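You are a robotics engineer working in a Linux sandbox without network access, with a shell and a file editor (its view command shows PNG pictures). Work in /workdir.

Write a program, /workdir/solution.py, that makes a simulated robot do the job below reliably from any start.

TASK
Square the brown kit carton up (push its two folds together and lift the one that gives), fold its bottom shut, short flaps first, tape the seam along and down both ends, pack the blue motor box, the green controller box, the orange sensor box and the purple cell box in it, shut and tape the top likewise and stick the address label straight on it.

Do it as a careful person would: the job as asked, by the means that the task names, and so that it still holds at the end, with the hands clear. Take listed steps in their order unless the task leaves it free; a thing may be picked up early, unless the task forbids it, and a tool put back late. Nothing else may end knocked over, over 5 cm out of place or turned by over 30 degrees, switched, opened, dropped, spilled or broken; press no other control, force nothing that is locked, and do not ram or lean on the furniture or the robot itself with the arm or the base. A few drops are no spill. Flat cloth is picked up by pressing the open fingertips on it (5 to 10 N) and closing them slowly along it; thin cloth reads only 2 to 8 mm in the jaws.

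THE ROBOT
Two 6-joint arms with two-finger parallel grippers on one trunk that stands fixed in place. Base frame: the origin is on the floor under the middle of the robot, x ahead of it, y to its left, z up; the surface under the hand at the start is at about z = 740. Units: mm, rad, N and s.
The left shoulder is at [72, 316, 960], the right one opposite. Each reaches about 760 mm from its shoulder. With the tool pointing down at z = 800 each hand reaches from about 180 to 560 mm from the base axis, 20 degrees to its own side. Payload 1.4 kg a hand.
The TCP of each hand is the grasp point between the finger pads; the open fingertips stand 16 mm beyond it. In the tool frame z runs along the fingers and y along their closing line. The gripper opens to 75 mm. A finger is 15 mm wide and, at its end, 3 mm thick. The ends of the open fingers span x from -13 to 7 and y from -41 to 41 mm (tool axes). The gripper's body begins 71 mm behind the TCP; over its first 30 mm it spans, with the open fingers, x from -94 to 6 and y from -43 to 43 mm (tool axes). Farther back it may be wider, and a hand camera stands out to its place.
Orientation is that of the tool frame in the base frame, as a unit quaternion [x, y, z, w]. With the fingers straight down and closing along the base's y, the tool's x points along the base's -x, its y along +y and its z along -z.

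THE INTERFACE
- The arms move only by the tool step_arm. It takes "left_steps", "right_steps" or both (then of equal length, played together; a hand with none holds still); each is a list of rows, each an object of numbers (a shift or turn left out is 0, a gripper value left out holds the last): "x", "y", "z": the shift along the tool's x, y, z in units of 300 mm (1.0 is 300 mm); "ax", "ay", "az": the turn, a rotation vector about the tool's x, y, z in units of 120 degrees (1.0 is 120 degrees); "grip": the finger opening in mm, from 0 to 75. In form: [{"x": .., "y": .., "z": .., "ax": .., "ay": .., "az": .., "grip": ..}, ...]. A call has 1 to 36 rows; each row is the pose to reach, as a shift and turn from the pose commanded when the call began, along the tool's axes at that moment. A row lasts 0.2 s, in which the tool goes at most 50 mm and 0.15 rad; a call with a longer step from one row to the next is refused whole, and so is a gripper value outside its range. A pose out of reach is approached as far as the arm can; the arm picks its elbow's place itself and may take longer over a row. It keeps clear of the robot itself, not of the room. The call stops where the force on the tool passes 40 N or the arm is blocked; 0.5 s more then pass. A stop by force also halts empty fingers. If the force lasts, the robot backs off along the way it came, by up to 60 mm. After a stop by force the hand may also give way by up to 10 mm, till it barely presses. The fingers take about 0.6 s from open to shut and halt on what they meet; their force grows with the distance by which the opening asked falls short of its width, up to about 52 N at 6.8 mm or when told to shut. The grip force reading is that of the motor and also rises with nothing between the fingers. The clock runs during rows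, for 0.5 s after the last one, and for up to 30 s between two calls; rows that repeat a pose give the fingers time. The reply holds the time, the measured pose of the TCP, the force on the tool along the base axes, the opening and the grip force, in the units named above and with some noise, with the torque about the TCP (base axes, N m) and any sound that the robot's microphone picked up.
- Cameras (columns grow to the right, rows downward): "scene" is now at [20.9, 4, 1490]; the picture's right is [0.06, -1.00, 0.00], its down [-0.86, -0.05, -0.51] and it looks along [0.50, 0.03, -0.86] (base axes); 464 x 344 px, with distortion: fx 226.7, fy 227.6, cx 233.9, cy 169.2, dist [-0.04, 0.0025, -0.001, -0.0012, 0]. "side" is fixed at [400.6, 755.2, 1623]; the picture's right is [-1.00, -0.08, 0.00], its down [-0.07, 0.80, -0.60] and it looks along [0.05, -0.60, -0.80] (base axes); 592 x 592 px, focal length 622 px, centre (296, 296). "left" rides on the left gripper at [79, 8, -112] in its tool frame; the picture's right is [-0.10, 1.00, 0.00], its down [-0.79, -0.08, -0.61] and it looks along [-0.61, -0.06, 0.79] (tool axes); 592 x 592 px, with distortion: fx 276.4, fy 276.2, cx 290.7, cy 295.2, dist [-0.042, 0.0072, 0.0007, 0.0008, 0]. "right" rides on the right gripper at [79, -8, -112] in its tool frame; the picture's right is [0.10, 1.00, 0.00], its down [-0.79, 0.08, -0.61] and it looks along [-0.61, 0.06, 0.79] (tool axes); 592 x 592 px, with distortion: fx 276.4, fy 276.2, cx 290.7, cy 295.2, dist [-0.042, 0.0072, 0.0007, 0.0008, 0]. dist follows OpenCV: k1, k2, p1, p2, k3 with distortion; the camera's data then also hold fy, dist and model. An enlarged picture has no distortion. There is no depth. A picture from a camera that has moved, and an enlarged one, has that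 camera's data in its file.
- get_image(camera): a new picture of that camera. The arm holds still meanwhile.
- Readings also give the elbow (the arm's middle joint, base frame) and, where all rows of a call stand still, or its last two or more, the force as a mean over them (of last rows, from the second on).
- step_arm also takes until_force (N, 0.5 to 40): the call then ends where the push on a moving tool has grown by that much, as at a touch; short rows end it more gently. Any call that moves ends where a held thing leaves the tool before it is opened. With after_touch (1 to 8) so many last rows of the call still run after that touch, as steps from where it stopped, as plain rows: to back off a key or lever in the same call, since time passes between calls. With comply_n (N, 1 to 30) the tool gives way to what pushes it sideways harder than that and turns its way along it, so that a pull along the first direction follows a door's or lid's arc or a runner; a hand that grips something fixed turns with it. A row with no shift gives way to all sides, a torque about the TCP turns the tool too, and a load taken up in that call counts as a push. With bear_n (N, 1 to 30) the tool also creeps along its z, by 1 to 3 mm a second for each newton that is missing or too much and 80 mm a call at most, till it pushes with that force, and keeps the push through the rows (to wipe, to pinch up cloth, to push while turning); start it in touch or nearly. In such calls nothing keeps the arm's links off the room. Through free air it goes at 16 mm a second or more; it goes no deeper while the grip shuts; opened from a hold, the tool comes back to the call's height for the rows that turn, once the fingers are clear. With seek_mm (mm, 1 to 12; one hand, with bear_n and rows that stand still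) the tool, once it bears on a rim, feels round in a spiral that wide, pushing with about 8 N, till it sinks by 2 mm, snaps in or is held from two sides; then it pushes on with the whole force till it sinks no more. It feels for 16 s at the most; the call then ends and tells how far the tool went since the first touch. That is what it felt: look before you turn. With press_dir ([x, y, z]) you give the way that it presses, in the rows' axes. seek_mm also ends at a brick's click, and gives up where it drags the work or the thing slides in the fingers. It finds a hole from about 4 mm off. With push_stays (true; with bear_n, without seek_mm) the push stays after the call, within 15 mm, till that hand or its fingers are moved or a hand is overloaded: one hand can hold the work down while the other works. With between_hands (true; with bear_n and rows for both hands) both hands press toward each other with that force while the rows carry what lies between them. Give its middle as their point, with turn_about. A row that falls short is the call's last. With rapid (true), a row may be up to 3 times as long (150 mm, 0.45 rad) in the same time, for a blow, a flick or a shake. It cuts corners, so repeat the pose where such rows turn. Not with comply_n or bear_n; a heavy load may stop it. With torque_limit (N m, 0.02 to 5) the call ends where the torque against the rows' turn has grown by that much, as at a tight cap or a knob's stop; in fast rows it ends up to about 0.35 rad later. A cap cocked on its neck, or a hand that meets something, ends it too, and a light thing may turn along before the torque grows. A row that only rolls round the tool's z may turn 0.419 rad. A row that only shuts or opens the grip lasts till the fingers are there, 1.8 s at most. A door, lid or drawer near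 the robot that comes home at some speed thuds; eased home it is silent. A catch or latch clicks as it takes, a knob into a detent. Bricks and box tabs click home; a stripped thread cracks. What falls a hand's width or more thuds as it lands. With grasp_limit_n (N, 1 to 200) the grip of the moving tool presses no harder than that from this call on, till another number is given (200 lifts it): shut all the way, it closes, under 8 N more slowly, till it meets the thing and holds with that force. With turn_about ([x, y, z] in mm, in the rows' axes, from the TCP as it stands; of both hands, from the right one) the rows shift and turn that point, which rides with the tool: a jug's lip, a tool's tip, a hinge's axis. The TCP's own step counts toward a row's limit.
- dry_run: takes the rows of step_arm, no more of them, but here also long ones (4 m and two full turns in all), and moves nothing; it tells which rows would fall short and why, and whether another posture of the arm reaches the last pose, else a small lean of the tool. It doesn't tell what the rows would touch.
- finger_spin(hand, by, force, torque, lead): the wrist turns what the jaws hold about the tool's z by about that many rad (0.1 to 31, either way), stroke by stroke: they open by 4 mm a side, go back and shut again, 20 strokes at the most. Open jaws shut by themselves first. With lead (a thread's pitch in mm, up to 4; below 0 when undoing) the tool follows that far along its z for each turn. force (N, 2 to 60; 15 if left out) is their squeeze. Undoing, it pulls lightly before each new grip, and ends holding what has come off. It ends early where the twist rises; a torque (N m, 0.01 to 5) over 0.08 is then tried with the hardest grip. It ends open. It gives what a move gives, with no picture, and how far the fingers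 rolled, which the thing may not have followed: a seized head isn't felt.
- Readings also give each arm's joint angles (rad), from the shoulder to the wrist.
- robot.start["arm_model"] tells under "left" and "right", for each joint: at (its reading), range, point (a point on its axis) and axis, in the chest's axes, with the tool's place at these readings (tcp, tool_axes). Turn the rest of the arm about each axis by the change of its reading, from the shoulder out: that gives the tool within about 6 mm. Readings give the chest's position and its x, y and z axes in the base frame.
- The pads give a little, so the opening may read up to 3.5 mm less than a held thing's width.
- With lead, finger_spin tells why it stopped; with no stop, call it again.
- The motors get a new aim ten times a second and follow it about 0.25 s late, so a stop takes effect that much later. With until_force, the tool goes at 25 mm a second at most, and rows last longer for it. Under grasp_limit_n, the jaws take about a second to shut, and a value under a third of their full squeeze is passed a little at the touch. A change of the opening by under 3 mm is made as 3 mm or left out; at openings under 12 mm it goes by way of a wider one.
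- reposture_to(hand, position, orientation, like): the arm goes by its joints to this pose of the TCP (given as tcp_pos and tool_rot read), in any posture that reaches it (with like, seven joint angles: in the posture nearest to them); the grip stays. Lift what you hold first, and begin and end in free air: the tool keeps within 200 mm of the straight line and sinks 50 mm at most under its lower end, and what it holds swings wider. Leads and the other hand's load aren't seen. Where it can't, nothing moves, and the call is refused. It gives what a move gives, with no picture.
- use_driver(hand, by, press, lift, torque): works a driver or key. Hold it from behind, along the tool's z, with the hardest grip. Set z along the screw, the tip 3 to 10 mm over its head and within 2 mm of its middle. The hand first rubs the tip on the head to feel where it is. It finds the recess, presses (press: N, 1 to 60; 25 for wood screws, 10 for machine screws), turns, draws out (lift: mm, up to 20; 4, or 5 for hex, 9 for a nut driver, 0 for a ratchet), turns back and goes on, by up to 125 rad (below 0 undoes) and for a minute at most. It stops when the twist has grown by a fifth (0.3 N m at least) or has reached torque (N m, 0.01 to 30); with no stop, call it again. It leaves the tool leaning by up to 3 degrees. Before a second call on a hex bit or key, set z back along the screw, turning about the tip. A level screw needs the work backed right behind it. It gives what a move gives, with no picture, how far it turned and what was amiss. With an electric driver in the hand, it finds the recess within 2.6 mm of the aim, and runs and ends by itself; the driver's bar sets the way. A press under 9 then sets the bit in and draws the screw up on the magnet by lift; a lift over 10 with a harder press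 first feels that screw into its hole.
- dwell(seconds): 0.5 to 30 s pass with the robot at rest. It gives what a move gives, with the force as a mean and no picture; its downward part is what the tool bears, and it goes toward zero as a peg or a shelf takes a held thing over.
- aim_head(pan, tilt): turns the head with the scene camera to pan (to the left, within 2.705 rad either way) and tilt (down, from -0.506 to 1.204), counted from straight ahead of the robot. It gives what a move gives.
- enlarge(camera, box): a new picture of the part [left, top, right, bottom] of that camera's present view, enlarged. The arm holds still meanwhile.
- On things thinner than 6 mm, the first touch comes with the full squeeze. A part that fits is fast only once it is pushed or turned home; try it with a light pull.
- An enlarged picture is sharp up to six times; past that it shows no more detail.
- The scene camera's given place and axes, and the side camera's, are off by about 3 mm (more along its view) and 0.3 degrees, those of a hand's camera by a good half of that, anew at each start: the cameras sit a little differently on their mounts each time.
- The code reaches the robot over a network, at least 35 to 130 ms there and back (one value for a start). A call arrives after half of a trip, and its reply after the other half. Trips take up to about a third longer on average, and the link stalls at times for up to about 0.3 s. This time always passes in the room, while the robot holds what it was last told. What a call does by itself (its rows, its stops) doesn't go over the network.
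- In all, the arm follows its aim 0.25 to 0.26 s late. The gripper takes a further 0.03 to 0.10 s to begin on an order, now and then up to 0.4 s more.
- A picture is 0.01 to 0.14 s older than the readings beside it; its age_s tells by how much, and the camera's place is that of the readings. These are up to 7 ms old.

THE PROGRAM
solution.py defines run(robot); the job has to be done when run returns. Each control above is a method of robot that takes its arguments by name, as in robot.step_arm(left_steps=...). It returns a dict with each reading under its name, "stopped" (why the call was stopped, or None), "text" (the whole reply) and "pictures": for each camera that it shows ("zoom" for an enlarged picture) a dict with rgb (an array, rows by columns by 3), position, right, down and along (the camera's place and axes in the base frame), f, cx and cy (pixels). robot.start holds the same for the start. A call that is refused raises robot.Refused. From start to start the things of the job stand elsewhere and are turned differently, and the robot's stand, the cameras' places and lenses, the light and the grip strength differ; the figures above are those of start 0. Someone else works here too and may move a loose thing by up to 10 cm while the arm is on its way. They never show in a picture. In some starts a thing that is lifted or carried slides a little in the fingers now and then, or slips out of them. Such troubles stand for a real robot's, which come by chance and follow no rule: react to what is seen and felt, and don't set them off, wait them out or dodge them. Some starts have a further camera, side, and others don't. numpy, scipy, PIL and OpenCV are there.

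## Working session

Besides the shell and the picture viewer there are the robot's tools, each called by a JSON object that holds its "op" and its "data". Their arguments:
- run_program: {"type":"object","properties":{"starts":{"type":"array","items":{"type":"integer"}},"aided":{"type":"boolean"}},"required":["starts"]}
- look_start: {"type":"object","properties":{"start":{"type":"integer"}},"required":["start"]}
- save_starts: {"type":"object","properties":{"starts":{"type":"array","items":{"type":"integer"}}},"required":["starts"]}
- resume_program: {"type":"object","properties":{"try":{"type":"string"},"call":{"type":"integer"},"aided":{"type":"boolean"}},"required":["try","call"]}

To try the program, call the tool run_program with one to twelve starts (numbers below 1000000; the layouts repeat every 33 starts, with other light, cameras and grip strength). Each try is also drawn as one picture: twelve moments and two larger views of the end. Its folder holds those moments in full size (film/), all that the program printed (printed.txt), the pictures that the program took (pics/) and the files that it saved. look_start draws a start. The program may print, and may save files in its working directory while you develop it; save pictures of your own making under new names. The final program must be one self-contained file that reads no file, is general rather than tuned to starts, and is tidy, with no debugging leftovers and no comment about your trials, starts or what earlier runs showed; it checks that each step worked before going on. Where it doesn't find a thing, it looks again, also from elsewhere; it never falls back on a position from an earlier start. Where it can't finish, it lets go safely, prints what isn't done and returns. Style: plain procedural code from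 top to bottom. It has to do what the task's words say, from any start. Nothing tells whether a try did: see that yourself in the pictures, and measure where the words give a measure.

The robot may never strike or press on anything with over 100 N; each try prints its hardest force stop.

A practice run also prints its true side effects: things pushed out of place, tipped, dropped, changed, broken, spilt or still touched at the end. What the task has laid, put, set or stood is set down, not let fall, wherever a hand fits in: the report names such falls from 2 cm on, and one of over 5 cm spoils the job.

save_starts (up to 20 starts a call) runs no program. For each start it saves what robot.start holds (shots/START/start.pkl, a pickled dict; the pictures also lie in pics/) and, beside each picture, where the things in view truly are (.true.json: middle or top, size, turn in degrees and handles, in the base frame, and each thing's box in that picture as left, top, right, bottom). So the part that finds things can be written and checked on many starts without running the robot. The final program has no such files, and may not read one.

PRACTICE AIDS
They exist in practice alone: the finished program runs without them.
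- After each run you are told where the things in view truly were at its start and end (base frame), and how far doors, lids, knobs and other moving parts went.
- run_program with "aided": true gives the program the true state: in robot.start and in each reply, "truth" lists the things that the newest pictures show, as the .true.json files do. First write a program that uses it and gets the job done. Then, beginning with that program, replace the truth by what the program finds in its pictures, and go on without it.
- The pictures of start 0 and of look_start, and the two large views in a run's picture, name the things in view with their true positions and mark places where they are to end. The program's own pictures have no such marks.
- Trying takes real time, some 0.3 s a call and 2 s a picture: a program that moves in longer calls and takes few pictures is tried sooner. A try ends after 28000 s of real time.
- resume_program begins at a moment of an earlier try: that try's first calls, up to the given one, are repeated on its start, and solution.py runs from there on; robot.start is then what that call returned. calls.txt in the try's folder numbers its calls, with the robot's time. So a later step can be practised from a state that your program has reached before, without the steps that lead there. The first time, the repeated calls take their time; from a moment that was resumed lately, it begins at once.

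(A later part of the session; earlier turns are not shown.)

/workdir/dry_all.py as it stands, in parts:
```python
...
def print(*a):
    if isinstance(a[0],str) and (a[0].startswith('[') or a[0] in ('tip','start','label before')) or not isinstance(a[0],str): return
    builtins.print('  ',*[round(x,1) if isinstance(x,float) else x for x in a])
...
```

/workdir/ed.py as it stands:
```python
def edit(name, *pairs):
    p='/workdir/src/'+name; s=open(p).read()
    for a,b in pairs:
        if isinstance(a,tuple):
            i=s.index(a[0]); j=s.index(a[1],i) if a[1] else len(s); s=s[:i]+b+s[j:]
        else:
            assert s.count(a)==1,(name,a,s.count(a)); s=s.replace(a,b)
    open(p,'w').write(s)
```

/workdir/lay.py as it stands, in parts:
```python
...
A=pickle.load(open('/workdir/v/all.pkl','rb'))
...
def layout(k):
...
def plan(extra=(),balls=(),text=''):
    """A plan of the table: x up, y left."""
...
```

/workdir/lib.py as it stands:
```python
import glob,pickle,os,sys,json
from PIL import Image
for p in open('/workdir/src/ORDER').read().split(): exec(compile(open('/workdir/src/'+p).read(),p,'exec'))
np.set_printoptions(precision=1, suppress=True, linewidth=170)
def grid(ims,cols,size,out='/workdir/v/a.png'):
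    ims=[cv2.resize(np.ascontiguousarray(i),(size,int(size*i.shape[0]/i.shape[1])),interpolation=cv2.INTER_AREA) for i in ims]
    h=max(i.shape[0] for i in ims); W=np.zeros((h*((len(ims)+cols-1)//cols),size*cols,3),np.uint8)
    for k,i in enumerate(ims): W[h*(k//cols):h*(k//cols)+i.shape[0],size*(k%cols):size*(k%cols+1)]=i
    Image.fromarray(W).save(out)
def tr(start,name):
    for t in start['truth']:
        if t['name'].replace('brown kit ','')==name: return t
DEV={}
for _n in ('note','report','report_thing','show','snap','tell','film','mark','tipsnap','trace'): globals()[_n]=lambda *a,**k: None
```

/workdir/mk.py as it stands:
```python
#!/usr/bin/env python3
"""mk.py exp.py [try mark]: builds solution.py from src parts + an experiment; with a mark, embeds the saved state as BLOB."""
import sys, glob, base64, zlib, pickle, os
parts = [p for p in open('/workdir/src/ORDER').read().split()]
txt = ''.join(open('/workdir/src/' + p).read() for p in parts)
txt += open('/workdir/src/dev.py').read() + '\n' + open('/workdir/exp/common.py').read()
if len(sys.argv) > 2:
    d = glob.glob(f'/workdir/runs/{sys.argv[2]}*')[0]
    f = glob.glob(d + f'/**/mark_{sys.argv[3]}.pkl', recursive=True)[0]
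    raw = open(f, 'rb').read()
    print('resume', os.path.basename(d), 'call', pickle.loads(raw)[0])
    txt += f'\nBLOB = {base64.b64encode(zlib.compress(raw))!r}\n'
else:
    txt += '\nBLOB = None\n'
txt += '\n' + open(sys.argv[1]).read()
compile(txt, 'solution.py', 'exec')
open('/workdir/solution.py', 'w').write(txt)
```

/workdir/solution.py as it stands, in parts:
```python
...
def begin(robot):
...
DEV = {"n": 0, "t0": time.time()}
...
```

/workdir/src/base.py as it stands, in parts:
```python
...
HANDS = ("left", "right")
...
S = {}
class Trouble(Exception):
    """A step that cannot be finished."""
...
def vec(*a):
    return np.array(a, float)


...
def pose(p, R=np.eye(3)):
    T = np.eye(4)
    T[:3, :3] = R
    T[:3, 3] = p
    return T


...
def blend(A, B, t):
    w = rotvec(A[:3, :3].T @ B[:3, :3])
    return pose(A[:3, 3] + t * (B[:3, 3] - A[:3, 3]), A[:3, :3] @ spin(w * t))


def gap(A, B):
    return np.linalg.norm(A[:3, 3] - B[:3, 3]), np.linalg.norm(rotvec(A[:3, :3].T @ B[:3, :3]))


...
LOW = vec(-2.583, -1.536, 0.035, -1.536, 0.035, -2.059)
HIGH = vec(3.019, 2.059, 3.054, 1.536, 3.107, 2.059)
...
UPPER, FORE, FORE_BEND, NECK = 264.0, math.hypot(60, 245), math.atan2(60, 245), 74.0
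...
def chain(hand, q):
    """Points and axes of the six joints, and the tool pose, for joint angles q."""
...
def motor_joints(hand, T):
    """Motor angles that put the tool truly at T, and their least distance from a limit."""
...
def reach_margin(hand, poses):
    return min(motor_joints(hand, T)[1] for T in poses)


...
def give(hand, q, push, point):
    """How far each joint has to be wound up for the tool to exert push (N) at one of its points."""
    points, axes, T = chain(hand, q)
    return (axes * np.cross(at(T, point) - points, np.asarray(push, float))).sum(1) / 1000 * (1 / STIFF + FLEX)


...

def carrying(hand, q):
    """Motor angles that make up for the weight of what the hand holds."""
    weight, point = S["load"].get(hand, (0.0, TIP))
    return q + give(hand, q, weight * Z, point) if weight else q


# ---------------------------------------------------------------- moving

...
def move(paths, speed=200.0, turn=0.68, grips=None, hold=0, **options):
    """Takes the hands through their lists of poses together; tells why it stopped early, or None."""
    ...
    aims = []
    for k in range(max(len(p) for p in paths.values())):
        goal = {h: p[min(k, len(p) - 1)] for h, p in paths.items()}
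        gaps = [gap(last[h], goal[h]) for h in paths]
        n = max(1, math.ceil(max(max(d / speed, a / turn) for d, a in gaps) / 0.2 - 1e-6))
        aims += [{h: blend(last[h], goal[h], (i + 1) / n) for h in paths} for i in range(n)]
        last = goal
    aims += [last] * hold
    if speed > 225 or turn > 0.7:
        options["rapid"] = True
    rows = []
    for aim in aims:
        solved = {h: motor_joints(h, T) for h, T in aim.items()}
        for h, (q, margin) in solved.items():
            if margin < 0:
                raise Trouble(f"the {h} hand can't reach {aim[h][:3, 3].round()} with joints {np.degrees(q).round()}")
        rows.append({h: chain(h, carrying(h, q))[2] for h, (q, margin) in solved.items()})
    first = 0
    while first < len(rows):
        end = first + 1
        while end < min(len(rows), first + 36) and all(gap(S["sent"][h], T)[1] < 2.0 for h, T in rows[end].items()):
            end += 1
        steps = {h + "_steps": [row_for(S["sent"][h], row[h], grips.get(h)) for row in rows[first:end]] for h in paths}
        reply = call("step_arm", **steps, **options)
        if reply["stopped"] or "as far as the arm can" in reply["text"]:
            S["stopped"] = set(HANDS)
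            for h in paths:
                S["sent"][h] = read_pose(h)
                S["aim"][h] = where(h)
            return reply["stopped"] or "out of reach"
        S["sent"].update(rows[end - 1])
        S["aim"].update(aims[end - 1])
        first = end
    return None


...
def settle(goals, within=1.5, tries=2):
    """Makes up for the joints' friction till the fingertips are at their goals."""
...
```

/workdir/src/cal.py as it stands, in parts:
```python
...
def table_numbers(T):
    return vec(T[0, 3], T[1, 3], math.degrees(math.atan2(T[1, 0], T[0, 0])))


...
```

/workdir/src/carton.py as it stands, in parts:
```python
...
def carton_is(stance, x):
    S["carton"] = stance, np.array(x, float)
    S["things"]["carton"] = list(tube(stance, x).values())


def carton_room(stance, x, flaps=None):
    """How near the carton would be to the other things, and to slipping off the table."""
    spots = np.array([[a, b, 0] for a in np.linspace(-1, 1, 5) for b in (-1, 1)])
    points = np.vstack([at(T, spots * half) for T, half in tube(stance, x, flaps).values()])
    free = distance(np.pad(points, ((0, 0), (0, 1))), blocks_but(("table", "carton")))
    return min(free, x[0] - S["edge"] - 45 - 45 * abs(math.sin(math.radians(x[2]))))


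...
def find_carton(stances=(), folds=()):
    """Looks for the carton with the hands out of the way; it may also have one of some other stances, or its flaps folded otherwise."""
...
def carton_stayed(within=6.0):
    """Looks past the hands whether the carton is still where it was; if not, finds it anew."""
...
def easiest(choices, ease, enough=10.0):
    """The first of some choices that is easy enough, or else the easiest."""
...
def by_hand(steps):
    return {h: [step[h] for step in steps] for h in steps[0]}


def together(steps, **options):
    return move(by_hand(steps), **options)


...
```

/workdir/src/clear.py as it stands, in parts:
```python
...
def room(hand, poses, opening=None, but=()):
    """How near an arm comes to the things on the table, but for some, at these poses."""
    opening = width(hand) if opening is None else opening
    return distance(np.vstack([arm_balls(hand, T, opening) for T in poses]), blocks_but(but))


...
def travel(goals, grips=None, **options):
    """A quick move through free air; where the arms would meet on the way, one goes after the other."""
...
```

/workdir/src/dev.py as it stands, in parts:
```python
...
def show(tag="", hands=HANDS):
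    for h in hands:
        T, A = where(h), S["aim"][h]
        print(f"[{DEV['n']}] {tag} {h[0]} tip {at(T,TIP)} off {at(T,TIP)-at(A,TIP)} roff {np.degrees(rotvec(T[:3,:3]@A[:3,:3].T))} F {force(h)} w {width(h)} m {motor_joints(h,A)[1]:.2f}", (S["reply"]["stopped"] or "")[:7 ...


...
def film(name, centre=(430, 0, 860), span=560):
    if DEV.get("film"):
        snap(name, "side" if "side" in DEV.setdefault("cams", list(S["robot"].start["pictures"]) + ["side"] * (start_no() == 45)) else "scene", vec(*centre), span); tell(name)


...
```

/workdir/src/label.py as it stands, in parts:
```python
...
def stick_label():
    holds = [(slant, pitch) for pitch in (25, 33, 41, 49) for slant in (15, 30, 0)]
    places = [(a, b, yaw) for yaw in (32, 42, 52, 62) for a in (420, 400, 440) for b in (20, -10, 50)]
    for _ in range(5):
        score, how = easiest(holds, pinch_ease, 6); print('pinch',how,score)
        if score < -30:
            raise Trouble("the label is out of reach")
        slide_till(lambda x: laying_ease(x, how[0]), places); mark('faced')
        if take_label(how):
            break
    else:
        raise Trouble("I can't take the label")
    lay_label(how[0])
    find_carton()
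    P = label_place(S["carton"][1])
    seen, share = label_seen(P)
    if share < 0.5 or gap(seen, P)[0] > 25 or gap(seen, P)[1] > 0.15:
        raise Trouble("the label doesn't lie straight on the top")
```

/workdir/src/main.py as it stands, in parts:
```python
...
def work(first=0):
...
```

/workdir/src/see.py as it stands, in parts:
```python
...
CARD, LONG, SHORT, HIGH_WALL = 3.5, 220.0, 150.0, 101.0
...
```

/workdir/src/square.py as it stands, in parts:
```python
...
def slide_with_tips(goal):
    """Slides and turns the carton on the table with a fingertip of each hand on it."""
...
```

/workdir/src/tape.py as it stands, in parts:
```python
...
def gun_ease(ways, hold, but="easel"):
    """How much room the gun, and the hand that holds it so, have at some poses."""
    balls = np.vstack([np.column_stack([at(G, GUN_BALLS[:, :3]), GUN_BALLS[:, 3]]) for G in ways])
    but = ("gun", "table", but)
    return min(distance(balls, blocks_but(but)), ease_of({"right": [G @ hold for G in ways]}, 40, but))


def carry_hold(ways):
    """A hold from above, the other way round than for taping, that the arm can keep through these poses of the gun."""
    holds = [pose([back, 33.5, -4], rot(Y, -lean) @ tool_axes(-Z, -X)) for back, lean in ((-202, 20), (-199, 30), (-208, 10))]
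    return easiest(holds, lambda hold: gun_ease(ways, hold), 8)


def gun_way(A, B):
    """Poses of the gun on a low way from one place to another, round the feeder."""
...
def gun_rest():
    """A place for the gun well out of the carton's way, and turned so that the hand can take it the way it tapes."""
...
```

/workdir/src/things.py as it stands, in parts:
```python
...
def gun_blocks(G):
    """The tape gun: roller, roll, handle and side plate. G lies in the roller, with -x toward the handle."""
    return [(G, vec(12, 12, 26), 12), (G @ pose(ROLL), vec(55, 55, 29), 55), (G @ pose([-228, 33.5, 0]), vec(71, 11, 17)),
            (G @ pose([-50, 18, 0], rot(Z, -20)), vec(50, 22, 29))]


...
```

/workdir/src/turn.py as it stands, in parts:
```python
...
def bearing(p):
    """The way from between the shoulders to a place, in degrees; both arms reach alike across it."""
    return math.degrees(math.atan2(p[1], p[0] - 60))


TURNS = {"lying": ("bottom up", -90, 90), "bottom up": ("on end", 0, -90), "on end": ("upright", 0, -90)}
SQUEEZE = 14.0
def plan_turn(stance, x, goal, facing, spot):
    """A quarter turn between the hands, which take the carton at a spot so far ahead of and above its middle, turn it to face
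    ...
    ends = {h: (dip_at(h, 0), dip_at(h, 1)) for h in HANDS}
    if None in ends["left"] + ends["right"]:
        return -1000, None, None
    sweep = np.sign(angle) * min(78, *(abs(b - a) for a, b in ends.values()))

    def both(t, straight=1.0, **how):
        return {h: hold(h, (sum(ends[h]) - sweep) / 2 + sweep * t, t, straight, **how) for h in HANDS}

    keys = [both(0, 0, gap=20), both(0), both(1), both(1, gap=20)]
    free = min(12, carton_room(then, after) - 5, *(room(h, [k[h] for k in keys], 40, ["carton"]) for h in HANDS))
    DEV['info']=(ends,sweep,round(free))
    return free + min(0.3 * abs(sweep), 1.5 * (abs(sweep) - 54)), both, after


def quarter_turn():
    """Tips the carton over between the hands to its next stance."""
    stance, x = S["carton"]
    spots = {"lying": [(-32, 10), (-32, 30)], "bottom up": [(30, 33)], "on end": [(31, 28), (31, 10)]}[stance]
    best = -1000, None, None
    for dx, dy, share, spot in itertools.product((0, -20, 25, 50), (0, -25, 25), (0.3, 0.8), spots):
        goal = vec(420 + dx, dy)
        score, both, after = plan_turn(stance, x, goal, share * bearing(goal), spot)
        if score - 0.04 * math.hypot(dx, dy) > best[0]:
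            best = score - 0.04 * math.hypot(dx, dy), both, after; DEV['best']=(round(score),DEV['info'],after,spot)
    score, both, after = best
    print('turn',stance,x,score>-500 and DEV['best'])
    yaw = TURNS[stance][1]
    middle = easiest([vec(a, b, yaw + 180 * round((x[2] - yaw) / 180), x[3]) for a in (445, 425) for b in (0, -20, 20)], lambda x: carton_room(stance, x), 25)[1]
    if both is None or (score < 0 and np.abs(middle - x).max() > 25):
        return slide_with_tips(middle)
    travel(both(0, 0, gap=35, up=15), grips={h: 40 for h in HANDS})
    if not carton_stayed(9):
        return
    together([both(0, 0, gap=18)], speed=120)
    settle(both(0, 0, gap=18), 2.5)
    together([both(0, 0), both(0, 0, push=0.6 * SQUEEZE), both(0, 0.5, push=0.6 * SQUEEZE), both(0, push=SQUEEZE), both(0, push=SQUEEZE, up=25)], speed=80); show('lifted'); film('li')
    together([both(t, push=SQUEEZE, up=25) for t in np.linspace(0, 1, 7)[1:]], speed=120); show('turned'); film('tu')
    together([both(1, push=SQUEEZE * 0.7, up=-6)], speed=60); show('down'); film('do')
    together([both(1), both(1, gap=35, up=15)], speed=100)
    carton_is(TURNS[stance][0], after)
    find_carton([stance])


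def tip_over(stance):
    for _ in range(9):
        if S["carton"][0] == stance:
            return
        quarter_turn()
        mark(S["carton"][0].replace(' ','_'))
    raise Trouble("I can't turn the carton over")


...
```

```bash
cd /workdir; export OMP_NUM_THREADS=1 OPENBLAS_NUM_THREADS=1; (timeout 570 python3 dry_all.py $(seq 1 2 32) > v/d1.txt 2>&1 &  timeout 570 python3 dry_all.py $(seq 2 2 32) > v/d2.txt 2>&1; wait); cat > dsum.py <<'EOF'
import re,sys
for f in sys.argv[1:]:
    for l in open(f):
        l=l.rstrip().replace('np.float64','').replace('np.int64','').replace('array','')
        w=l.split()
        if not w: continue
        if w[0] in('bring','slide','pick','pinch','gun'):
            try:
                if float(w[-1])>3 and not (w[1]=='till' and '2.]' in l): continue
            except: pass
        if w[0]=='turn':
            m=re.search(r'\] \((-?\d+),',l)
            if m and int(m.group(1))>24: continue
        if w[0]=='tips' and all(float(v)>5 for v in re.findall(r"': \(\((-?[\d.]+)\)",l)): continue
        if w[0] in('The','sim'): continue
        print(l[:200])
EOF
python3 dsum.py v/d1.txt v/d2.txt; grep -c "^   sim" v/d1.txt v/d2.txt
```

```text
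== layout 1
   slide till [450. -15. -90.   2.] [ 425.  -65. -100.    2.] 19.9
   I have to stop: the right hand can't reach [ 384. -136.  848.] with joints [ 10.  34. 163. -89.  38. -80.]. Not done: stand it bottom up; fold and tape its bottom; stand it upright; pack the four b
    [('<lambda>', 35), ('tip_over', 95), ('quarter_turn', 81), ('together', 157), ('move', 37), ('move', 272)]
== layout 3
   I have to stop: the left hand can't reach [323. 191. 846.] with joints [ -6.  24. 175. -75.  23. -85.]. Not done: stand it bottom up; fold and tape its bottom; stand it upright; pack the four boxes
    [('<lambda>', 35), ('tip_over', 95), ('quarter_turn', 83), ('together', 157), ('move', 37), ('move', 272)]
== layout 5
== layout 7
== layout 9
   slide till [ 461.4 -101.   -92.     2. ] [ 485. -115.  -90.    2.] 4.9
   slide till [430. -40. -22.  90.] [420.  20.  32.  90.] -6.2
== layout 11
   gun to [ 472.7 -343.3   72. ] -27.3
   I have to stop: ('too long', 'right', (53.43168826343916), (0.11470365308902865)). Not done: gun; square the carton up; stand it bottom up; fold and tape its bottom; stand it upright; pack the four
    [('<lambda>', 51), ('bring_gun', 92), ('move', 37), ('move', 280), ('call', 234), ('step_arm', 23)]
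== layout 13
   I have to stop: the left hand can't reach [343. 107. 852.] with joints [ 15.  31. 167. -88.  34. -77.]. Not done: stand it bottom up; fold and tape its bottom; stand it upright; pack the four boxes
    [('<lambda>', 35), ('tip_over', 95), ('quarter_turn', 83), ('together', 157), ('move', 37), ('move', 272)]
== layout 15
   slide till [459.9 -47.4 -64.    2. ] [445. -65. -90.   2.] 16.9
== layout 17
   slide till [371.2   7.2 -86.    2. ] [445. -25. -90.   2.] 16.4
== layout 19
   slide till [529. -41. -90.   2.] [ 465.  -75. -100.    2.] 19.7
== layout 21
   I have to stop: the right hand can't reach [ 349. -147.  847.] with joints [  7.  32. 170. -90.  34. -79.]. Not done: stand it bottom up; fold and tape its bottom; stand it upright; pack the four b
    [('<lambda>', 35), ('tip_over', 95), ('quarter_turn', 81), ('together', 157), ('move', 37), ('move', 272)]
== layout 23
== layout 25
== layout 27
   gun to [ 331.7 -201.3   72. ] -22.5
   slide till [310.5  14.3 -95.    2. ] [445.  15. -90.   2.] 17.3
   turn lying [445.  90. -90.  90.] False
   gun to [ 473.2 -317.1   -5.2] -3.6
== layout 29
== layout 31
   slide till [479.   9. -90.   2.] [465. -35. -80.   2.] 15.4
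== layout 2
   slide till [484.6 -38.3 -98.    2. ] [465. -65. -80.   2.] 17.1
== layout 4
   I have to stop: ('too long', 'right', (53.62305113327671), (0.11461085969197136)). Not done: gun; square the carton up; stand it bottom up; fold and tape its bottom; stand it upright; pack the four
    [('<lambda>', 51), ('bring_gun', 92), ('move', 37), ('move', 280), ('call', 234), ('step_arm', 23)]
== layout 6
   slide till [447.6   7.  -88.    2. ] [405. -35. -80.   2.] 16.8
== layout 8
   gun to [ 427.7 -359.3   72. ] 2.5
   I have to stop: the left hand can't reach [360. 194. 847.] with joints [ -2.  32. 172. -90.  32. -84.]. Not done: stand it bottom up; fold and tape its bottom; stand it upright; pack the four boxes
    [('<lambda>', 35), ('tip_over', 95), ('quarter_turn', 83), ('together', 157), ('move', 37), ('move', 272)]
== layout 10
   slide till [ 318.1  -12.1 -103.     2. ] [445. -65. -90.   2.] 25.0
== layout 12
== layout 14
   slide till [441.7 -62.5 -70.    2. ] [445. -65. -90.   2.] 25.0
== layout 16
   I have to stop: ('too long', 'right', (52.98029989750413), (0.11770806859412378)). Not done: gun; square the carton up; stand it bottom up; fold and tape its bottom; stand it upright; pack the four
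    [('<lambda>', 51), ('bring_gun', 92), ('move', 37), ('move', 280), ('call', 234), ('step_arm', 23)]
== layout 18
   slide till [ 513.9 -116.   -69.     2. ] [ 465. -105.  -90.    2.] 16.5
   pick purple 0 -24 -7 0.3
== layout 20
   slide till [343.5 -83.5 -66.    2. ] [445. -65. -90.   2.] 19.8
== layout 22
   I have to stop: ('too long', 'right', (51.89543497555588), (0.11275257136324744)). Not done: gun; square the carton up; stand it bottom up; fold and tape its bottom; stand it upright; pack the four
    [('<lambda>', 51), ('bring_gun', 92), ('move', 37), ('move', 280), ('call', 234), ('step_arm', 23)]
== layout 24
   I have to stop: ('too long', 'right', (52.85395480542986), (0.12073627512306864)). Not done: gun; square the carton up; stand it bottom up; fold and tape its bottom; stand it upright; pack the four
    [('<lambda>', 51), ('bring_gun', 92), ('move', 37), ('move', 280), ('call', 234), ('step_arm', 23)]
== layout 26
   turn lying [408. 129. -77.  90.] False
== layout 28
   slide till [ 443.8 -113.3 -108.     2. ] [445. -65. -90.   2.] 18.2
== layout 30
== layout 32
   turn lying [369.  97. -94.  90.] False
v/d1.txt:16
v/d2.txt:16
```

```bash
cd /workdir; python3 - <<'EOF'
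from ed import edit
edit('base.py',
(('    if speed > 225 or turn > 0.7:','    first = 0'),'''    rapid = speed > 225 or turn > 0.7
    if rapid:
        options["rapid"] = True
    rows, row_aims, last = [], [], S["sent"]
    for aim in aims:
        row = {h: command_for(h, T) for h, T in aim.items()}
        n = 1 + int(max(max(d / 48, a / 0.145) for d, a in (gap(last[h], row[h]) for h in row)) / (3 if rapid else 1))
        rows += [{h: blend(last[h], row[h], (i + 1) / n) for h in row} for i in range(n)]
        row_aims += [aim] * n
        last = row
'''),
('S["aim"].update(aims[end - 1])','S["aim"].update(row_aims[end - 1])'),
(('def carrying','# ---------------------------------------------------------------- moving'),'''def command_for(hand, T):
    """The pose to send for the tool to come to T, making up for the weight of what the hand holds."""
    q, margin = motor_joints(hand, T)
    if margin < -0.08:
        raise Trouble(f"the {hand} hand can't reach {T[:3, 3].round()}")
    if margin < 0: print('beyond reach',hand,T[:3,3],np.degrees(q))
    if hand in S["load"]:
        weight, point = S["load"][hand]
        q = q + give(hand, q, weight * Z, point)
    return chain(hand, np.clip(q, np.maximum(LOW + 0.005, (-9, -9, FORE_BEND + 0.15, -9, -9, -9)), HIGH - 0.005))[2]


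'''))
edit('turn.py',
(('    keys = [both(0, 0, gap=20)','def tip_over'),'''    keys = [both(0, 0, gap=20), both(0), both(1), both(1, gap=20)]
    free = min(12, carton_room(then, after) - 5, *(room(h, [k[h] for k in keys], 40, ["carton"]) for h in HANDS))
    return free + min(0.3 * abs(sweep), 1.5 * (abs(sweep) - 54)), both, after


def turning(both):
    """The hands' poses for a quarter turn, in its parts: beside the carton, taking it up, tipping it, setting it down, letting go."""
    return ([both(0, 0, gap=35, up=15), both(0, 0, gap=18)],
            [both(0, 0), both(0, 0, push=0.6 * SQUEEZE), both(0, 0.5, push=0.6 * SQUEEZE), both(0, push=SQUEEZE), both(0, push=SQUEEZE, up=25)],
            [both(t, push=SQUEEZE, up=25) for t in np.linspace(0, 1, 7)[1:]],
            [both(1, push=SQUEEZE * 0.7, up=-6)],
            [both(1), both(1, gap=35, up=15)])


def best_turn(stance, x):
    spots = {"lying": [(-32, 10), (-32, 30)], "bottom up": [(30, 33)], "on end": [(31, 28), (31, 10)]}[stance]
    plans = []
    for dx, dy, share, spot in itertools.product((0, -20, 25, 50), (0, -25, 25), (0.3, 0.8), spots):
        goal = vec(420 + dx, dy)
        score, both, after = plan_turn(stance, x, goal, share * bearing(goal), spot)
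        if both:
            plans.append((score - 0.04 * math.hypot(dx, dy), both, after))
    for score, both, after in sorted(plans, key=lambda plan: -plan[0]):
        parts = turning(both)
        if min(reach_margin(h, poses) for h, poses in by_hand(sum(parts, [])).items()) > 0.015:
            return score, parts, after
    return -1000, None, None


def quarter_turn():
    """Tips the carton over between the hands to its next stance; where that isn't easy, slides it to the middle instead."""
    stance, x = S["carton"]
    score, parts, after = best_turn(stance, x)
    print('turn',stance,x,after,score)
    yaw = TURNS[stance][1] + 180 * round((x[2] - TURNS[stance][1]) / 180)
    middle = easiest([vec(a, b, yaw, x[3]) for a in (450, 430) for b in (0, -20, 20)], lambda x: carton_room(stance, x), 25)[1]
    if parts is None or (score < 15 and np.abs(middle - x).max() > 30):
        return slide_with_tips(middle)
    beside, up, over, down, off = parts
    travel(beside[0], grips={h: 40 for h in HANDS})
    if not carton_stayed(9):
        return
    move(beside[1], speed=120)
    settle(beside[1], 2.5)
    together(up, speed=80); show('lifted'); film('li')
    together(over, speed=120); show('turned'); film('tu')
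    together(down, speed=60); show('down'); film('do')
    together(off, speed=100)
    carton_is(TURNS[stance][0], after)
    find_carton([stance])


'''))
edit('label.py',('for b in (20, -10, 50)]','for b in (20, -10, 50, -40, -70)]'))
EOF
grep -n "carrying\|\"load\"" src/*.py | cut -c1-150
cat > f5.py <<'EOF'
from lay import *
ims=[]
for k in (11,27,8,9):
    T=layout(k); carton_is("lying", [*table_numbers(T @ pose([SHORT / 2, 0, 0])), 2])
    G=gun_rest(); e,way=gun_way(S['places']['gun'],G); hold=carry_hold(way)[1]
    print(k,e,[round(gun_ease([g],hold)) for g in way],[round(120*reach_margin('right',[g@hold])) for g in way], 'red tape gun' in A[k])
    ims.append(plan([('rest',gun_blocks(g)) for g in way[2::2]],text=str(k)))
grid(ims,2,900)
EOF
python3 f5.py
```

```text
src/base.py:198:    if hand in S["load"]:
src/base.py:199:        weight, point = S["load"][hand]
src/base.py:210:    S["load"], S["held"], S["taken at"], S["places"], S["flaps"] = {}, {}, {}, {}, {}
src/clear.py:45:    S["load"][hand] = weight, at(T, centre)
src/dev.py:52:    S.setdefault("places", {}); S.setdefault("load", {}); S.setdefault("held", {}); S.setdefault("things", {"table": [(pose([600, 0, TAB
src/main.py:25:                del S["held"][hand], S["load"][hand]
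src/pack.py:90:    S["held"], S["load"] = {}, {}
src/tape.py:78:    S["load"], S["held"] = {}, {}
11 -27.274584710832293 [-27, -25, -22, 3, 3, 19, 25, 16] [114, 120, 110, 78, 78, 58, 36, 16] False
27 -22.495698933259177 [-22, -22, -22, -22, -22, -7, 23, 24] [49, 42, 39, 40, 40, 43, 47, 49] False
8 2.53611837322849 [3, 4, 5, 9, 9, 8, 11, 12] [117, 107, 108, 75, 75, 53, 32, 12] False
9 11.932864200514956 [12, 12, 13, 15, 15, 14, 13, 13] [99, 95, 95, 100, 100, 74, 45, 20] False
```

View /workdir/v/a.png

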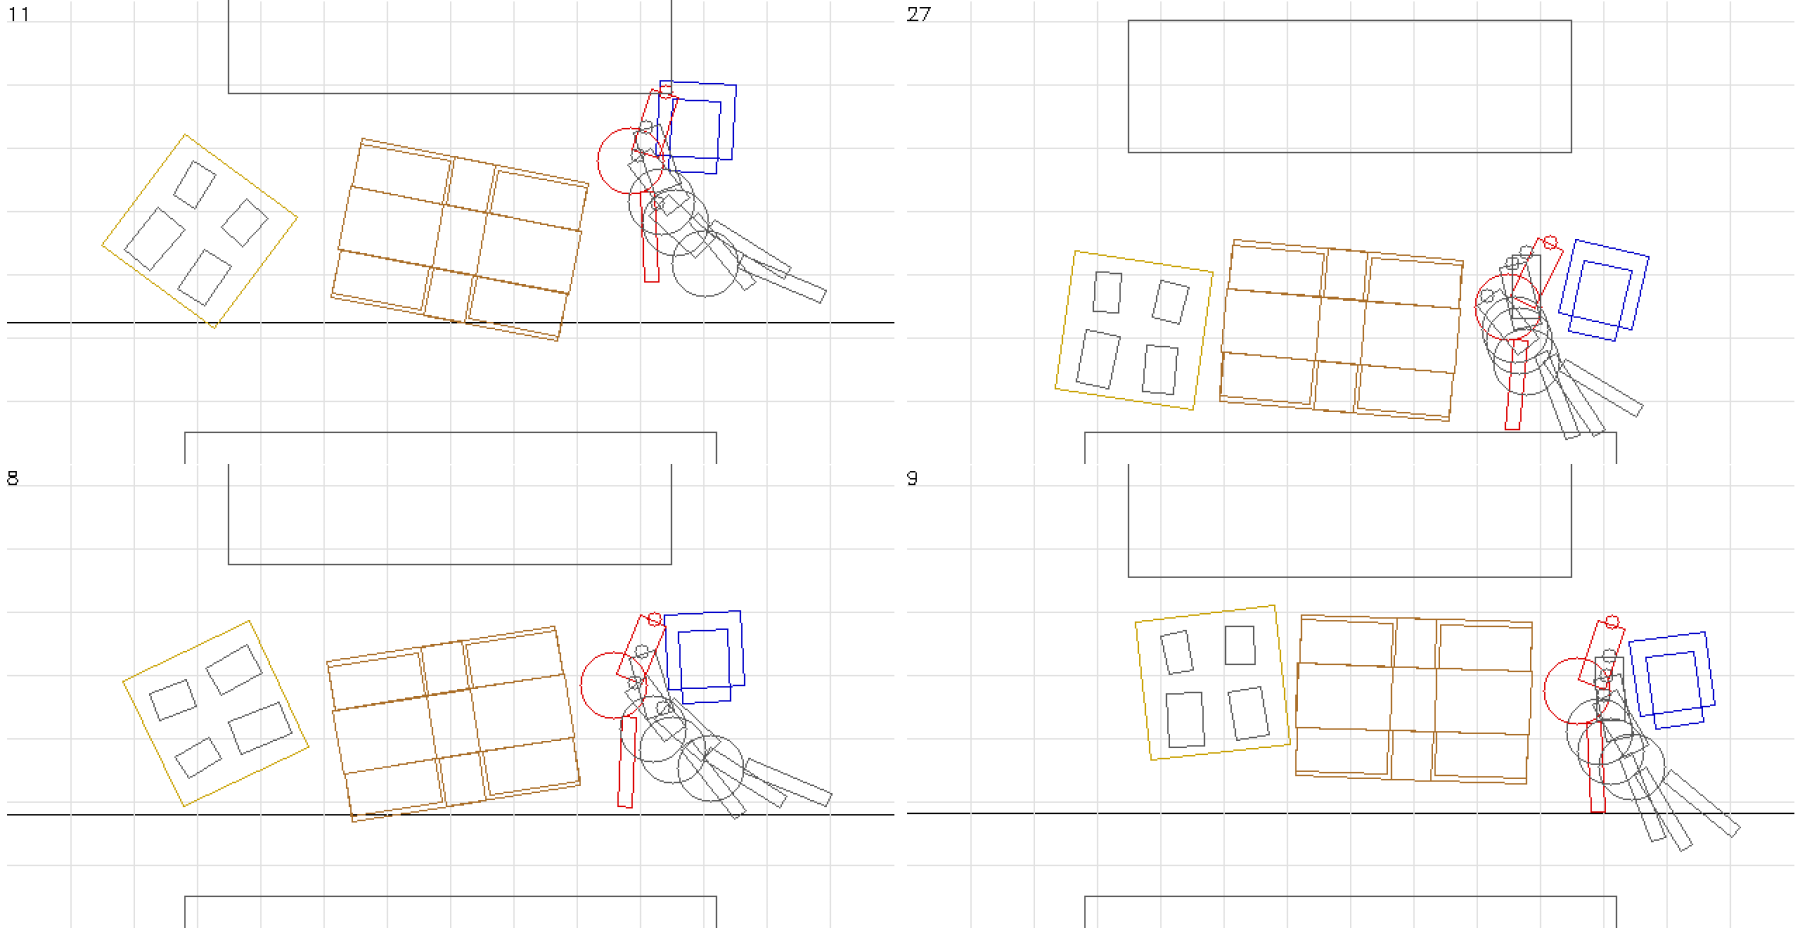

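```bash
cd /workdir; export OMP_NUM_THREADS=1 OPENBLAS_NUM_THREADS=1; (timeout 570 python3 dry_all.py 1 3 13 21 9 > v/d1.txt 2>&1 &  timeout 570 python3 dry_all.py 4 8 16 22 24 > v/d2.txt 2>&1; wait); sed -i "s/if w\[0\] in('bring',/if w[0]=='turn' and float(w[-1])>24: continue\n        if w[0] in('bring',/" dsum.py; python3 dsum.py v/d1.txt v/d2.txt
cat > exp/full.py <<'EOF'
def run(robot):
    begin(robot); DEV['film']=True
    work()
EOF
./mk.py exp/full.py; python3 -m pyflakes solution.py 2>&1 | head
```

```text
== layout 1
   slide till [450. -15. -90.   2.] [ 425.  -65. -100.    2.] 19.9
== layout 3
== layout 13
== layout 21
== layout 9
   slide till [ 461.4 -101.   -92.     2. ] [ 485. -115.  -90.    2.] 4.9
== layout 4
   slide till [512.5  -2.7 -85.    2. ] [465. -35. -80.   2.] 16.5
== layout 8
   gun to [ 427.7 -359.3   72. ] 2.5
== layout 16
== layout 22
   turn lying [489. 158. -87.  90.] None -1000
== layout 24
   turn lying [530. 134. -87.  90.] None -1000
python3.13: No module named pyflakes
```

```bash
cd /workdir && ls && wc -l src/*.py solution.py && ls runs | tail -5
```

```text
a1.py
a10.py
a11.py
a12.py
a13.py
a14.py
a15.py
a16.py
a17.py
a18.py
a19.py
a2.py
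a20.py
a21.py
a22.py
a23.py
a24.py
a25.py
a3.py
a4.py
a5.py
a6.py
a7.py
a8.py
a9.py
b1.py
b2.py
b3.py
b4.py
b5.py
b6.py
b7.py
b8.py
c1.py
c2.py
c3.py
c4.py
d1.py
d2.py
d3.py
dry.py
dry_all.py
dsum.py
e1.py
e2.py
e3.py
ed.py
exp
f1.py
f2.py
f3.py
f4.py
f5.py
lay.py
lib.py
mk.py
pics
runs
sheet.py
shots
solution.py
src
src_bak1
start0
tab.py
tm.py
v
   319 src/base.py
   122 src/cal.py
   167 src/carton.py
    95 src/clear.py
   150 src/dev.py
   128 src/flaps.py
   119 src/label.py
    51 src/main.py
   108 src/pack.py
   219 src/see.py
   180 src/square.py
   246 src/tape.py
   195 src/things.py
   174 src/turn.py
  2324 solution.py
  4597 total
085_start45
086_start45
087_start45
088_start45
089_start45
```

{"op": "run_program", "data": {"starts": [198,199,204,207,209,215,216,218,220,225,226,230], "aided": true}}

```text
start 198: the program ran to its end; ended at 616 s after 377 calls; force stops 0; side effects: none; picture: runs/090_start198/film.png
truly, at the start (base frame, mm): brown kit carton middle [423.0, 109.0, 742.0], turned -75.0 degrees; blue motor box middle [461.0, 458.0, 762.0], turned -86.0 degrees; brown kit carton inside top [380.0, 98.0, 818.0], turned -75.0 degrees; green controller box middle [460.0, 358.0, 759.0], turned -93.0 degrees; orange sensor box middle [353.0, 456.0, 760.0], turned -95.0 degrees; purple cell box middle [353.0, 356.0, 759.0], turned -84.0 degrees; address label middle [563.0, -391.0, 815.0], turned -100.0 degrees; brown kit carton front bottom flap middle [337.0, 86.0, 742.0], turned to 0.0 degrees (shut 90.0, open 0.0); brown kit carton back bottom flap middle [375.0, -59.0, 751.0], turned to 0.0 degrees (shut 90.0, open 0.0); order board middle [404.0, 407.0, 744.0], turned -89.0 degrees; brown kit carton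 left bottom flap middle [332.0, 121.0, 748.0], turned to 0.0 degrees (shut 90.0, open 0.0); brown kit carton back wall middle [461.0, -36.0, 751.0], turned to 178.0 degrees (shut 90.0, open 0.0); brown kit carton left wall middle [414.0, 143.0, 748.0], turned to 2.0 degrees (shut 90.0, open 0.0); brown kit carton left top flap middle [496.0, 164.0, 748.0], turned to 0.0 degrees (shut 90.0, open 0.0); brown kit carton front top flap middle [509.0, 131.0, 742.0], turned to 0.0 degrees (shut 90.0, open 0.0); brown kit carton back top flap middle [547.0, -14.0, 751.0], turned to 0.0 degrees (shut 90.0, open 0.0)
truly, at the end (base frame, mm): brown kit carton middle [518.0, 204.0, 792.0], turned -69.0 degrees; blue motor box middle [478.0, 215.0, 760.0], turned 22.0 degrees; brown kit carton inside top [447.0, 177.0, 748.0], turned -69.0 degrees; green controller box middle [424.0, 194.0, 757.0], turned 24.0 degrees; orange sensor box middle [512.0, 140.0, 759.0], turned 17.0 degrees; purple cell box middle [471.0, 119.0, 758.0], turned 16.0 degrees; address label middle [563.0, -391.0, 815.0], turned -100.0 degrees; red tape gun middle [349.0, -464.0, 769.0], turned 76.0 degrees; order board middle [404.0, 408.0, 744.0], turned -89.0 degrees; brown kit carton left wall middle [408.0, 278.0, 792.0], turned to 87.4 degrees (shut 90.0, open 0.0); brown kit carton left top flap middle [423.0, 243.0, 837.0], turned to 93.8 degrees (shut 90.0, open 0.0); brown kit carton left bottom flap middle [423.0, 243.0, 745.0], turned to 89.7 degrees (shut 90.0, open 0.0); brown kit carton back top flap middle [406.0, 154.0, 866.0], turned to 53.2 degrees (shut 90.0, open 0.0); brown kit carton back wall middle [377.0, 143.0, 792.0], turned to 92.6 degrees (shut 90.0, open 0.0); brown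 kit carton front top flap middle [491.0, 194.0, 868.0], turned to 48.8 degrees (shut 90.0, open 0.0)
truly, parts that move: brown kit carton front bottom flap turns from 90 (shut) to 0 (open) degrees: 0 at the start, 0 to 90.4 on the way, 90 at the end; brown kit carton back bottom flap turns from 90 (shut) to 0 (open) degrees: 0 at the start, 0 to 90.4 on the way, 90 at the end; brown kit carton left bottom flap turns from 90 (shut) to 0 (open) degrees: 0 at the start, 0 to 152.6 on the way, 89.7 at the end; brown kit carton back wall turns from 90 (shut) to 0 (open) degrees: 178 at the start, 45 to 178 on the way, 92.6 at the end; brown kit carton left wall turns from 90 (shut) to 0 (open) degrees: 2 at the start, 2 to 135 on the way, 87.4 at the end; brown kit carton left top flap turns from 90 (shut) to 0 (open) degrees: 0 at the start, 0 to 155 on the way, 93.8 at the end; brown kit carton front top flap turns from 90 (shut) to 0 (open) degrees: 0 at the start, -3.8 to 90.4 on the way, 48.8 at the end; brown kit carton back top flap turns from 90 (shut) to 0 (open) degrees: 0 at the start, -0.5 to 90.4 on the way, 53.2 at the end

start 199: the program ran to its end; ended at 251 s after 167 calls; force stops 0; side effects: none; picture: runs/090_start199/film.png
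truly, at the start (base frame, mm): brown kit carton middle [475.0, 76.0, 742.0], turned -90.0 degrees; blue motor box middle [459.0, 272.0, 762.0], turned 161.0 degrees; brown kit carton inside top [430.0, 76.0, 818.0], turned -90.0 degrees; green controller box middle [367.0, 312.0, 759.0], turned 154.0 degrees; orange sensor box middle [499.0, 372.0, 760.0], turned 152.0 degrees; purple cell box middle [407.0, 411.0, 759.0], turned 163.0 degrees; address label middle [529.0, -417.0, 815.0], turned -76.0 degrees; brown kit carton back bottom flap middle [385.0, -74.0, 751.0], turned to 0.0 degrees (shut 90.0, open 0.0); brown kit carton front bottom flap middle [386.0, 76.0, 742.0], turned to 0.0 degrees (shut 90.0, open 0.0); brown kit carton left bottom flap middle [390.0, 111.0, 748.0], turned to 0.0 degrees (shut 90.0, open 0.0); brown kit carton back wall middle [474.0, -74.0, 751.0], turned to 178.0 degrees (shut 90.0, open 0.0); brown kit carton left wall middle [475.0, 111.0, 748.0], turned to 2.0 degrees (shut 90.0, open 0.0); brown kit carton back top flap middle [563.0, -74.0, 751.0], turned to 0.0 degrees (shut 90.0, open 0.0); brown kit carton right top flap middle [559.0, -109.0, 744.0], turned to -0.0 degrees (shut 90.0, open 0.0); order board middle [434.0, 344.0, 744.0], turned 158.0 degrees; brown kit carton front top flap middle [563.0, 76.0, 742.0], turned to 0.0 degrees (shut 90.0, open 0.0)
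truly, at the end (base frame, mm): brown kit carton middle [356.0, 59.0, 866.0], turned -66.0 degrees; blue motor box middle [459.0, 272.0, 762.0], turned 161.0 degrees; brown kit carton inside top [426.0, 90.0, 911.0], turned -66.0 degrees; green controller box middle [367.0, 312.0, 759.0], turned 154.0 degrees; orange sensor box middle [499.0, 373.0, 760.0], turned 152.0 degrees; purple cell box middle [407.0, 411.0, 759.0], turned 163.0 degrees; address label middle [529.0, -417.0, 815.0], turned -76.0 degrees; red tape gun middle [331.0, -493.0, 769.0], turned 60.0 degrees; order board middle [434.0, 345.0, 744.0], turned 158.0 degrees; brown kit carton left wall middle [382.0, 190.0, 866.0], turned to 87.4 degrees (shut 90.0, open 0.0); brown kit carton left bottom flap middle [396.0, 154.0, 910.0], turned to 95.1 degrees (shut 90.0, open 0.0); brown kit carton left top flap middle [383.0, 189.0, 782.0], turned to 1.5 degrees (shut 90.0, open 0.0); label feeder middle [554.0, -411.0, 777.0], turned -76.0 degrees
truly, parts that move: brown kit carton back bottom flap turns from 90 (shut) to 0 (open) degrees: 0 at the start, 0 to 90.5 on the way, 49.9 at the end; brown kit carton front bottom flap turns from 90 (shut) to 0 (open) degrees: 0 at the start, -0.8 to 90.5 on the way, 55 at the end; brown kit carton left bottom flap turns from 90 (shut) to 0 (open) degrees: 0 at the start, 0 to 157.2 on the way, 95.1 at the end; brown kit carton back wall turns from 90 (shut) to 0 (open) degrees: 178 at the start, 45 to 178 on the way, 92.6 at the end; brown kit carton left wall turns from 90 (shut) to 0 (open) degrees: 2 at the start, 2 to 135 on the way, 87.4 at the end; brown kit carton back top flap turns from 90 (shut) to 0 (open) degrees: 0 at the start, 0 to 1.2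 on the way, 0.4 at the end; brown kit carton right top flap turns from 90 (shut) to 0 (open) degrees: -0 at the start, -0 to -0 on the way, -0 at the end; brown kit carton front top flap turns from 90 (shut) to 0 (open) degrees: 0 at the start, 0 to 1.1 on the way, 0.3 at the end

start 204: the program ran to its end; ended at 713 s after 464 calls; force stops 0; side effects: camp label is still touched; picture: runs/090_start204/film.png
truly, at the start (base frame, mm): brown kit carton middle [445.0, 82.0, 742.0], turned -88.0 degrees; blue motor box middle [519.0, 365.0, 762.0], turned -94.0 degrees; brown kit carton inside top [400.0, 81.0, 818.0], turned -88.0 degrees; green controller box middle [503.0, 267.0, 759.0], turned -101.0 degrees; orange sensor box middle [412.0, 379.0, 760.0], turned -103.0 degrees; purple cell box middle [397.0, 280.0, 759.0], turned -92.0 degrees; address label middle [492.0, -395.0, 815.0], turned -111.0 degrees; brown kit carton back bottom flap middle [360.0, -70.0, 751.0], turned to 0.0 degrees (shut 90.0, open 0.0); brown kit carton right bottom flap middle [365.0, -105.0, 744.0], turned to -0.0 degrees (shut 90.0, open 0.0); brown kit carton front bottom flap middle [356.0, 80.0, 742.0], turned to 0.0 degrees (shut 90.0, open 0.0); brown kit carton left bottom flap middle [359.0, 115.0, 748.0], turned to 0.0 degrees (shut 90.0, open 0.0); brown kit carton back wall middle [449.0, -67.0, 751.0], turned to 178.0 degrees (shut 90.0, open 0.0); order board middle [455.0, 323.0, 744.0], turned -97.0 degrees; brown kit carton left wall middle [444.0, 118.0, 748.0], turned to 2.0 degrees (shut 90.0, open 0.0); red tape gun middle [417.0, -239.0, 769.0], turned -3.0 degrees; brown kit carton back top flap middle [538.0, -65.0,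 751.0], turned to 0.0 degrees (shut 90.0, open 0.0)
truly, at the end (base frame, mm): brown kit carton middle [381.0, 94.0, 792.0], turned 22.0 degrees; blue motor box middle [369.0, 57.0, 760.0], turned 108.0 degrees; green controller box middle [385.0, 4.0, 758.0], turned 111.0 degrees; orange sensor box middle [446.0, 87.0, 759.0], turned 105.0 degrees; purple cell box middle [455.0, 41.0, 758.0], turned 105.0 degrees; address label middle [189.0, -500.0, 927.0], turned 0.0 degrees; order board middle [455.0, 323.0, 744.0], turned -97.0 degrees; label feeder middle [517.0, -405.0, 777.0], turned -111.0 degrees; red tape gun middle [418.0, -239.0, 769.0], turned -1.0 degrees
truly, parts that move: brown kit carton back bottom flap turns from 90 (shut) to 0 (open) degrees: 0 at the start, 0 to 90.5 on the way, 90 at the end; brown kit carton right bottom flap turns from 90 (shut) to 0 (open) degrees: -0 at the start, -0 to 157 on the way, 89.7 at the end; brown kit carton front bottom flap turns from 90 (shut) to 0 (open) degrees: 0 at the start, 0 to 90.6 on the way, 90 at the end; brown kit carton left bottom flap turns from 90 (shut) to 0 (open) degrees: 0 at the start, 0 to 158.6 on the way, 89.7 at the end; brown kit carton back wall turns from 90 (shut) to 0 (open) degrees: 178 at the start, 45 to 178 on the way, 92.6 at the end; brown kit carton left wall turns from 90 (shut) to 0 (open) degrees: 2 at the start, 2 to 135 on the way, 87.4 at the end; brown kit carton back top flap turns from 90 (shut) to 0 (open) degrees: 0 at the start, -0.5 to 90.6 on the way, 90.5 at the end; brown kit carton left top flap turns from 90 (shut) to 0 (open) degrees: 0 at the start, 0 to 161.6 on the way, 97.9 at the end

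start 207: the program ran to its end; ended at 493 s after 266 calls; force stops 0; side effects: camp goods was pushed out of place; picture: runs/090_start207/film.png
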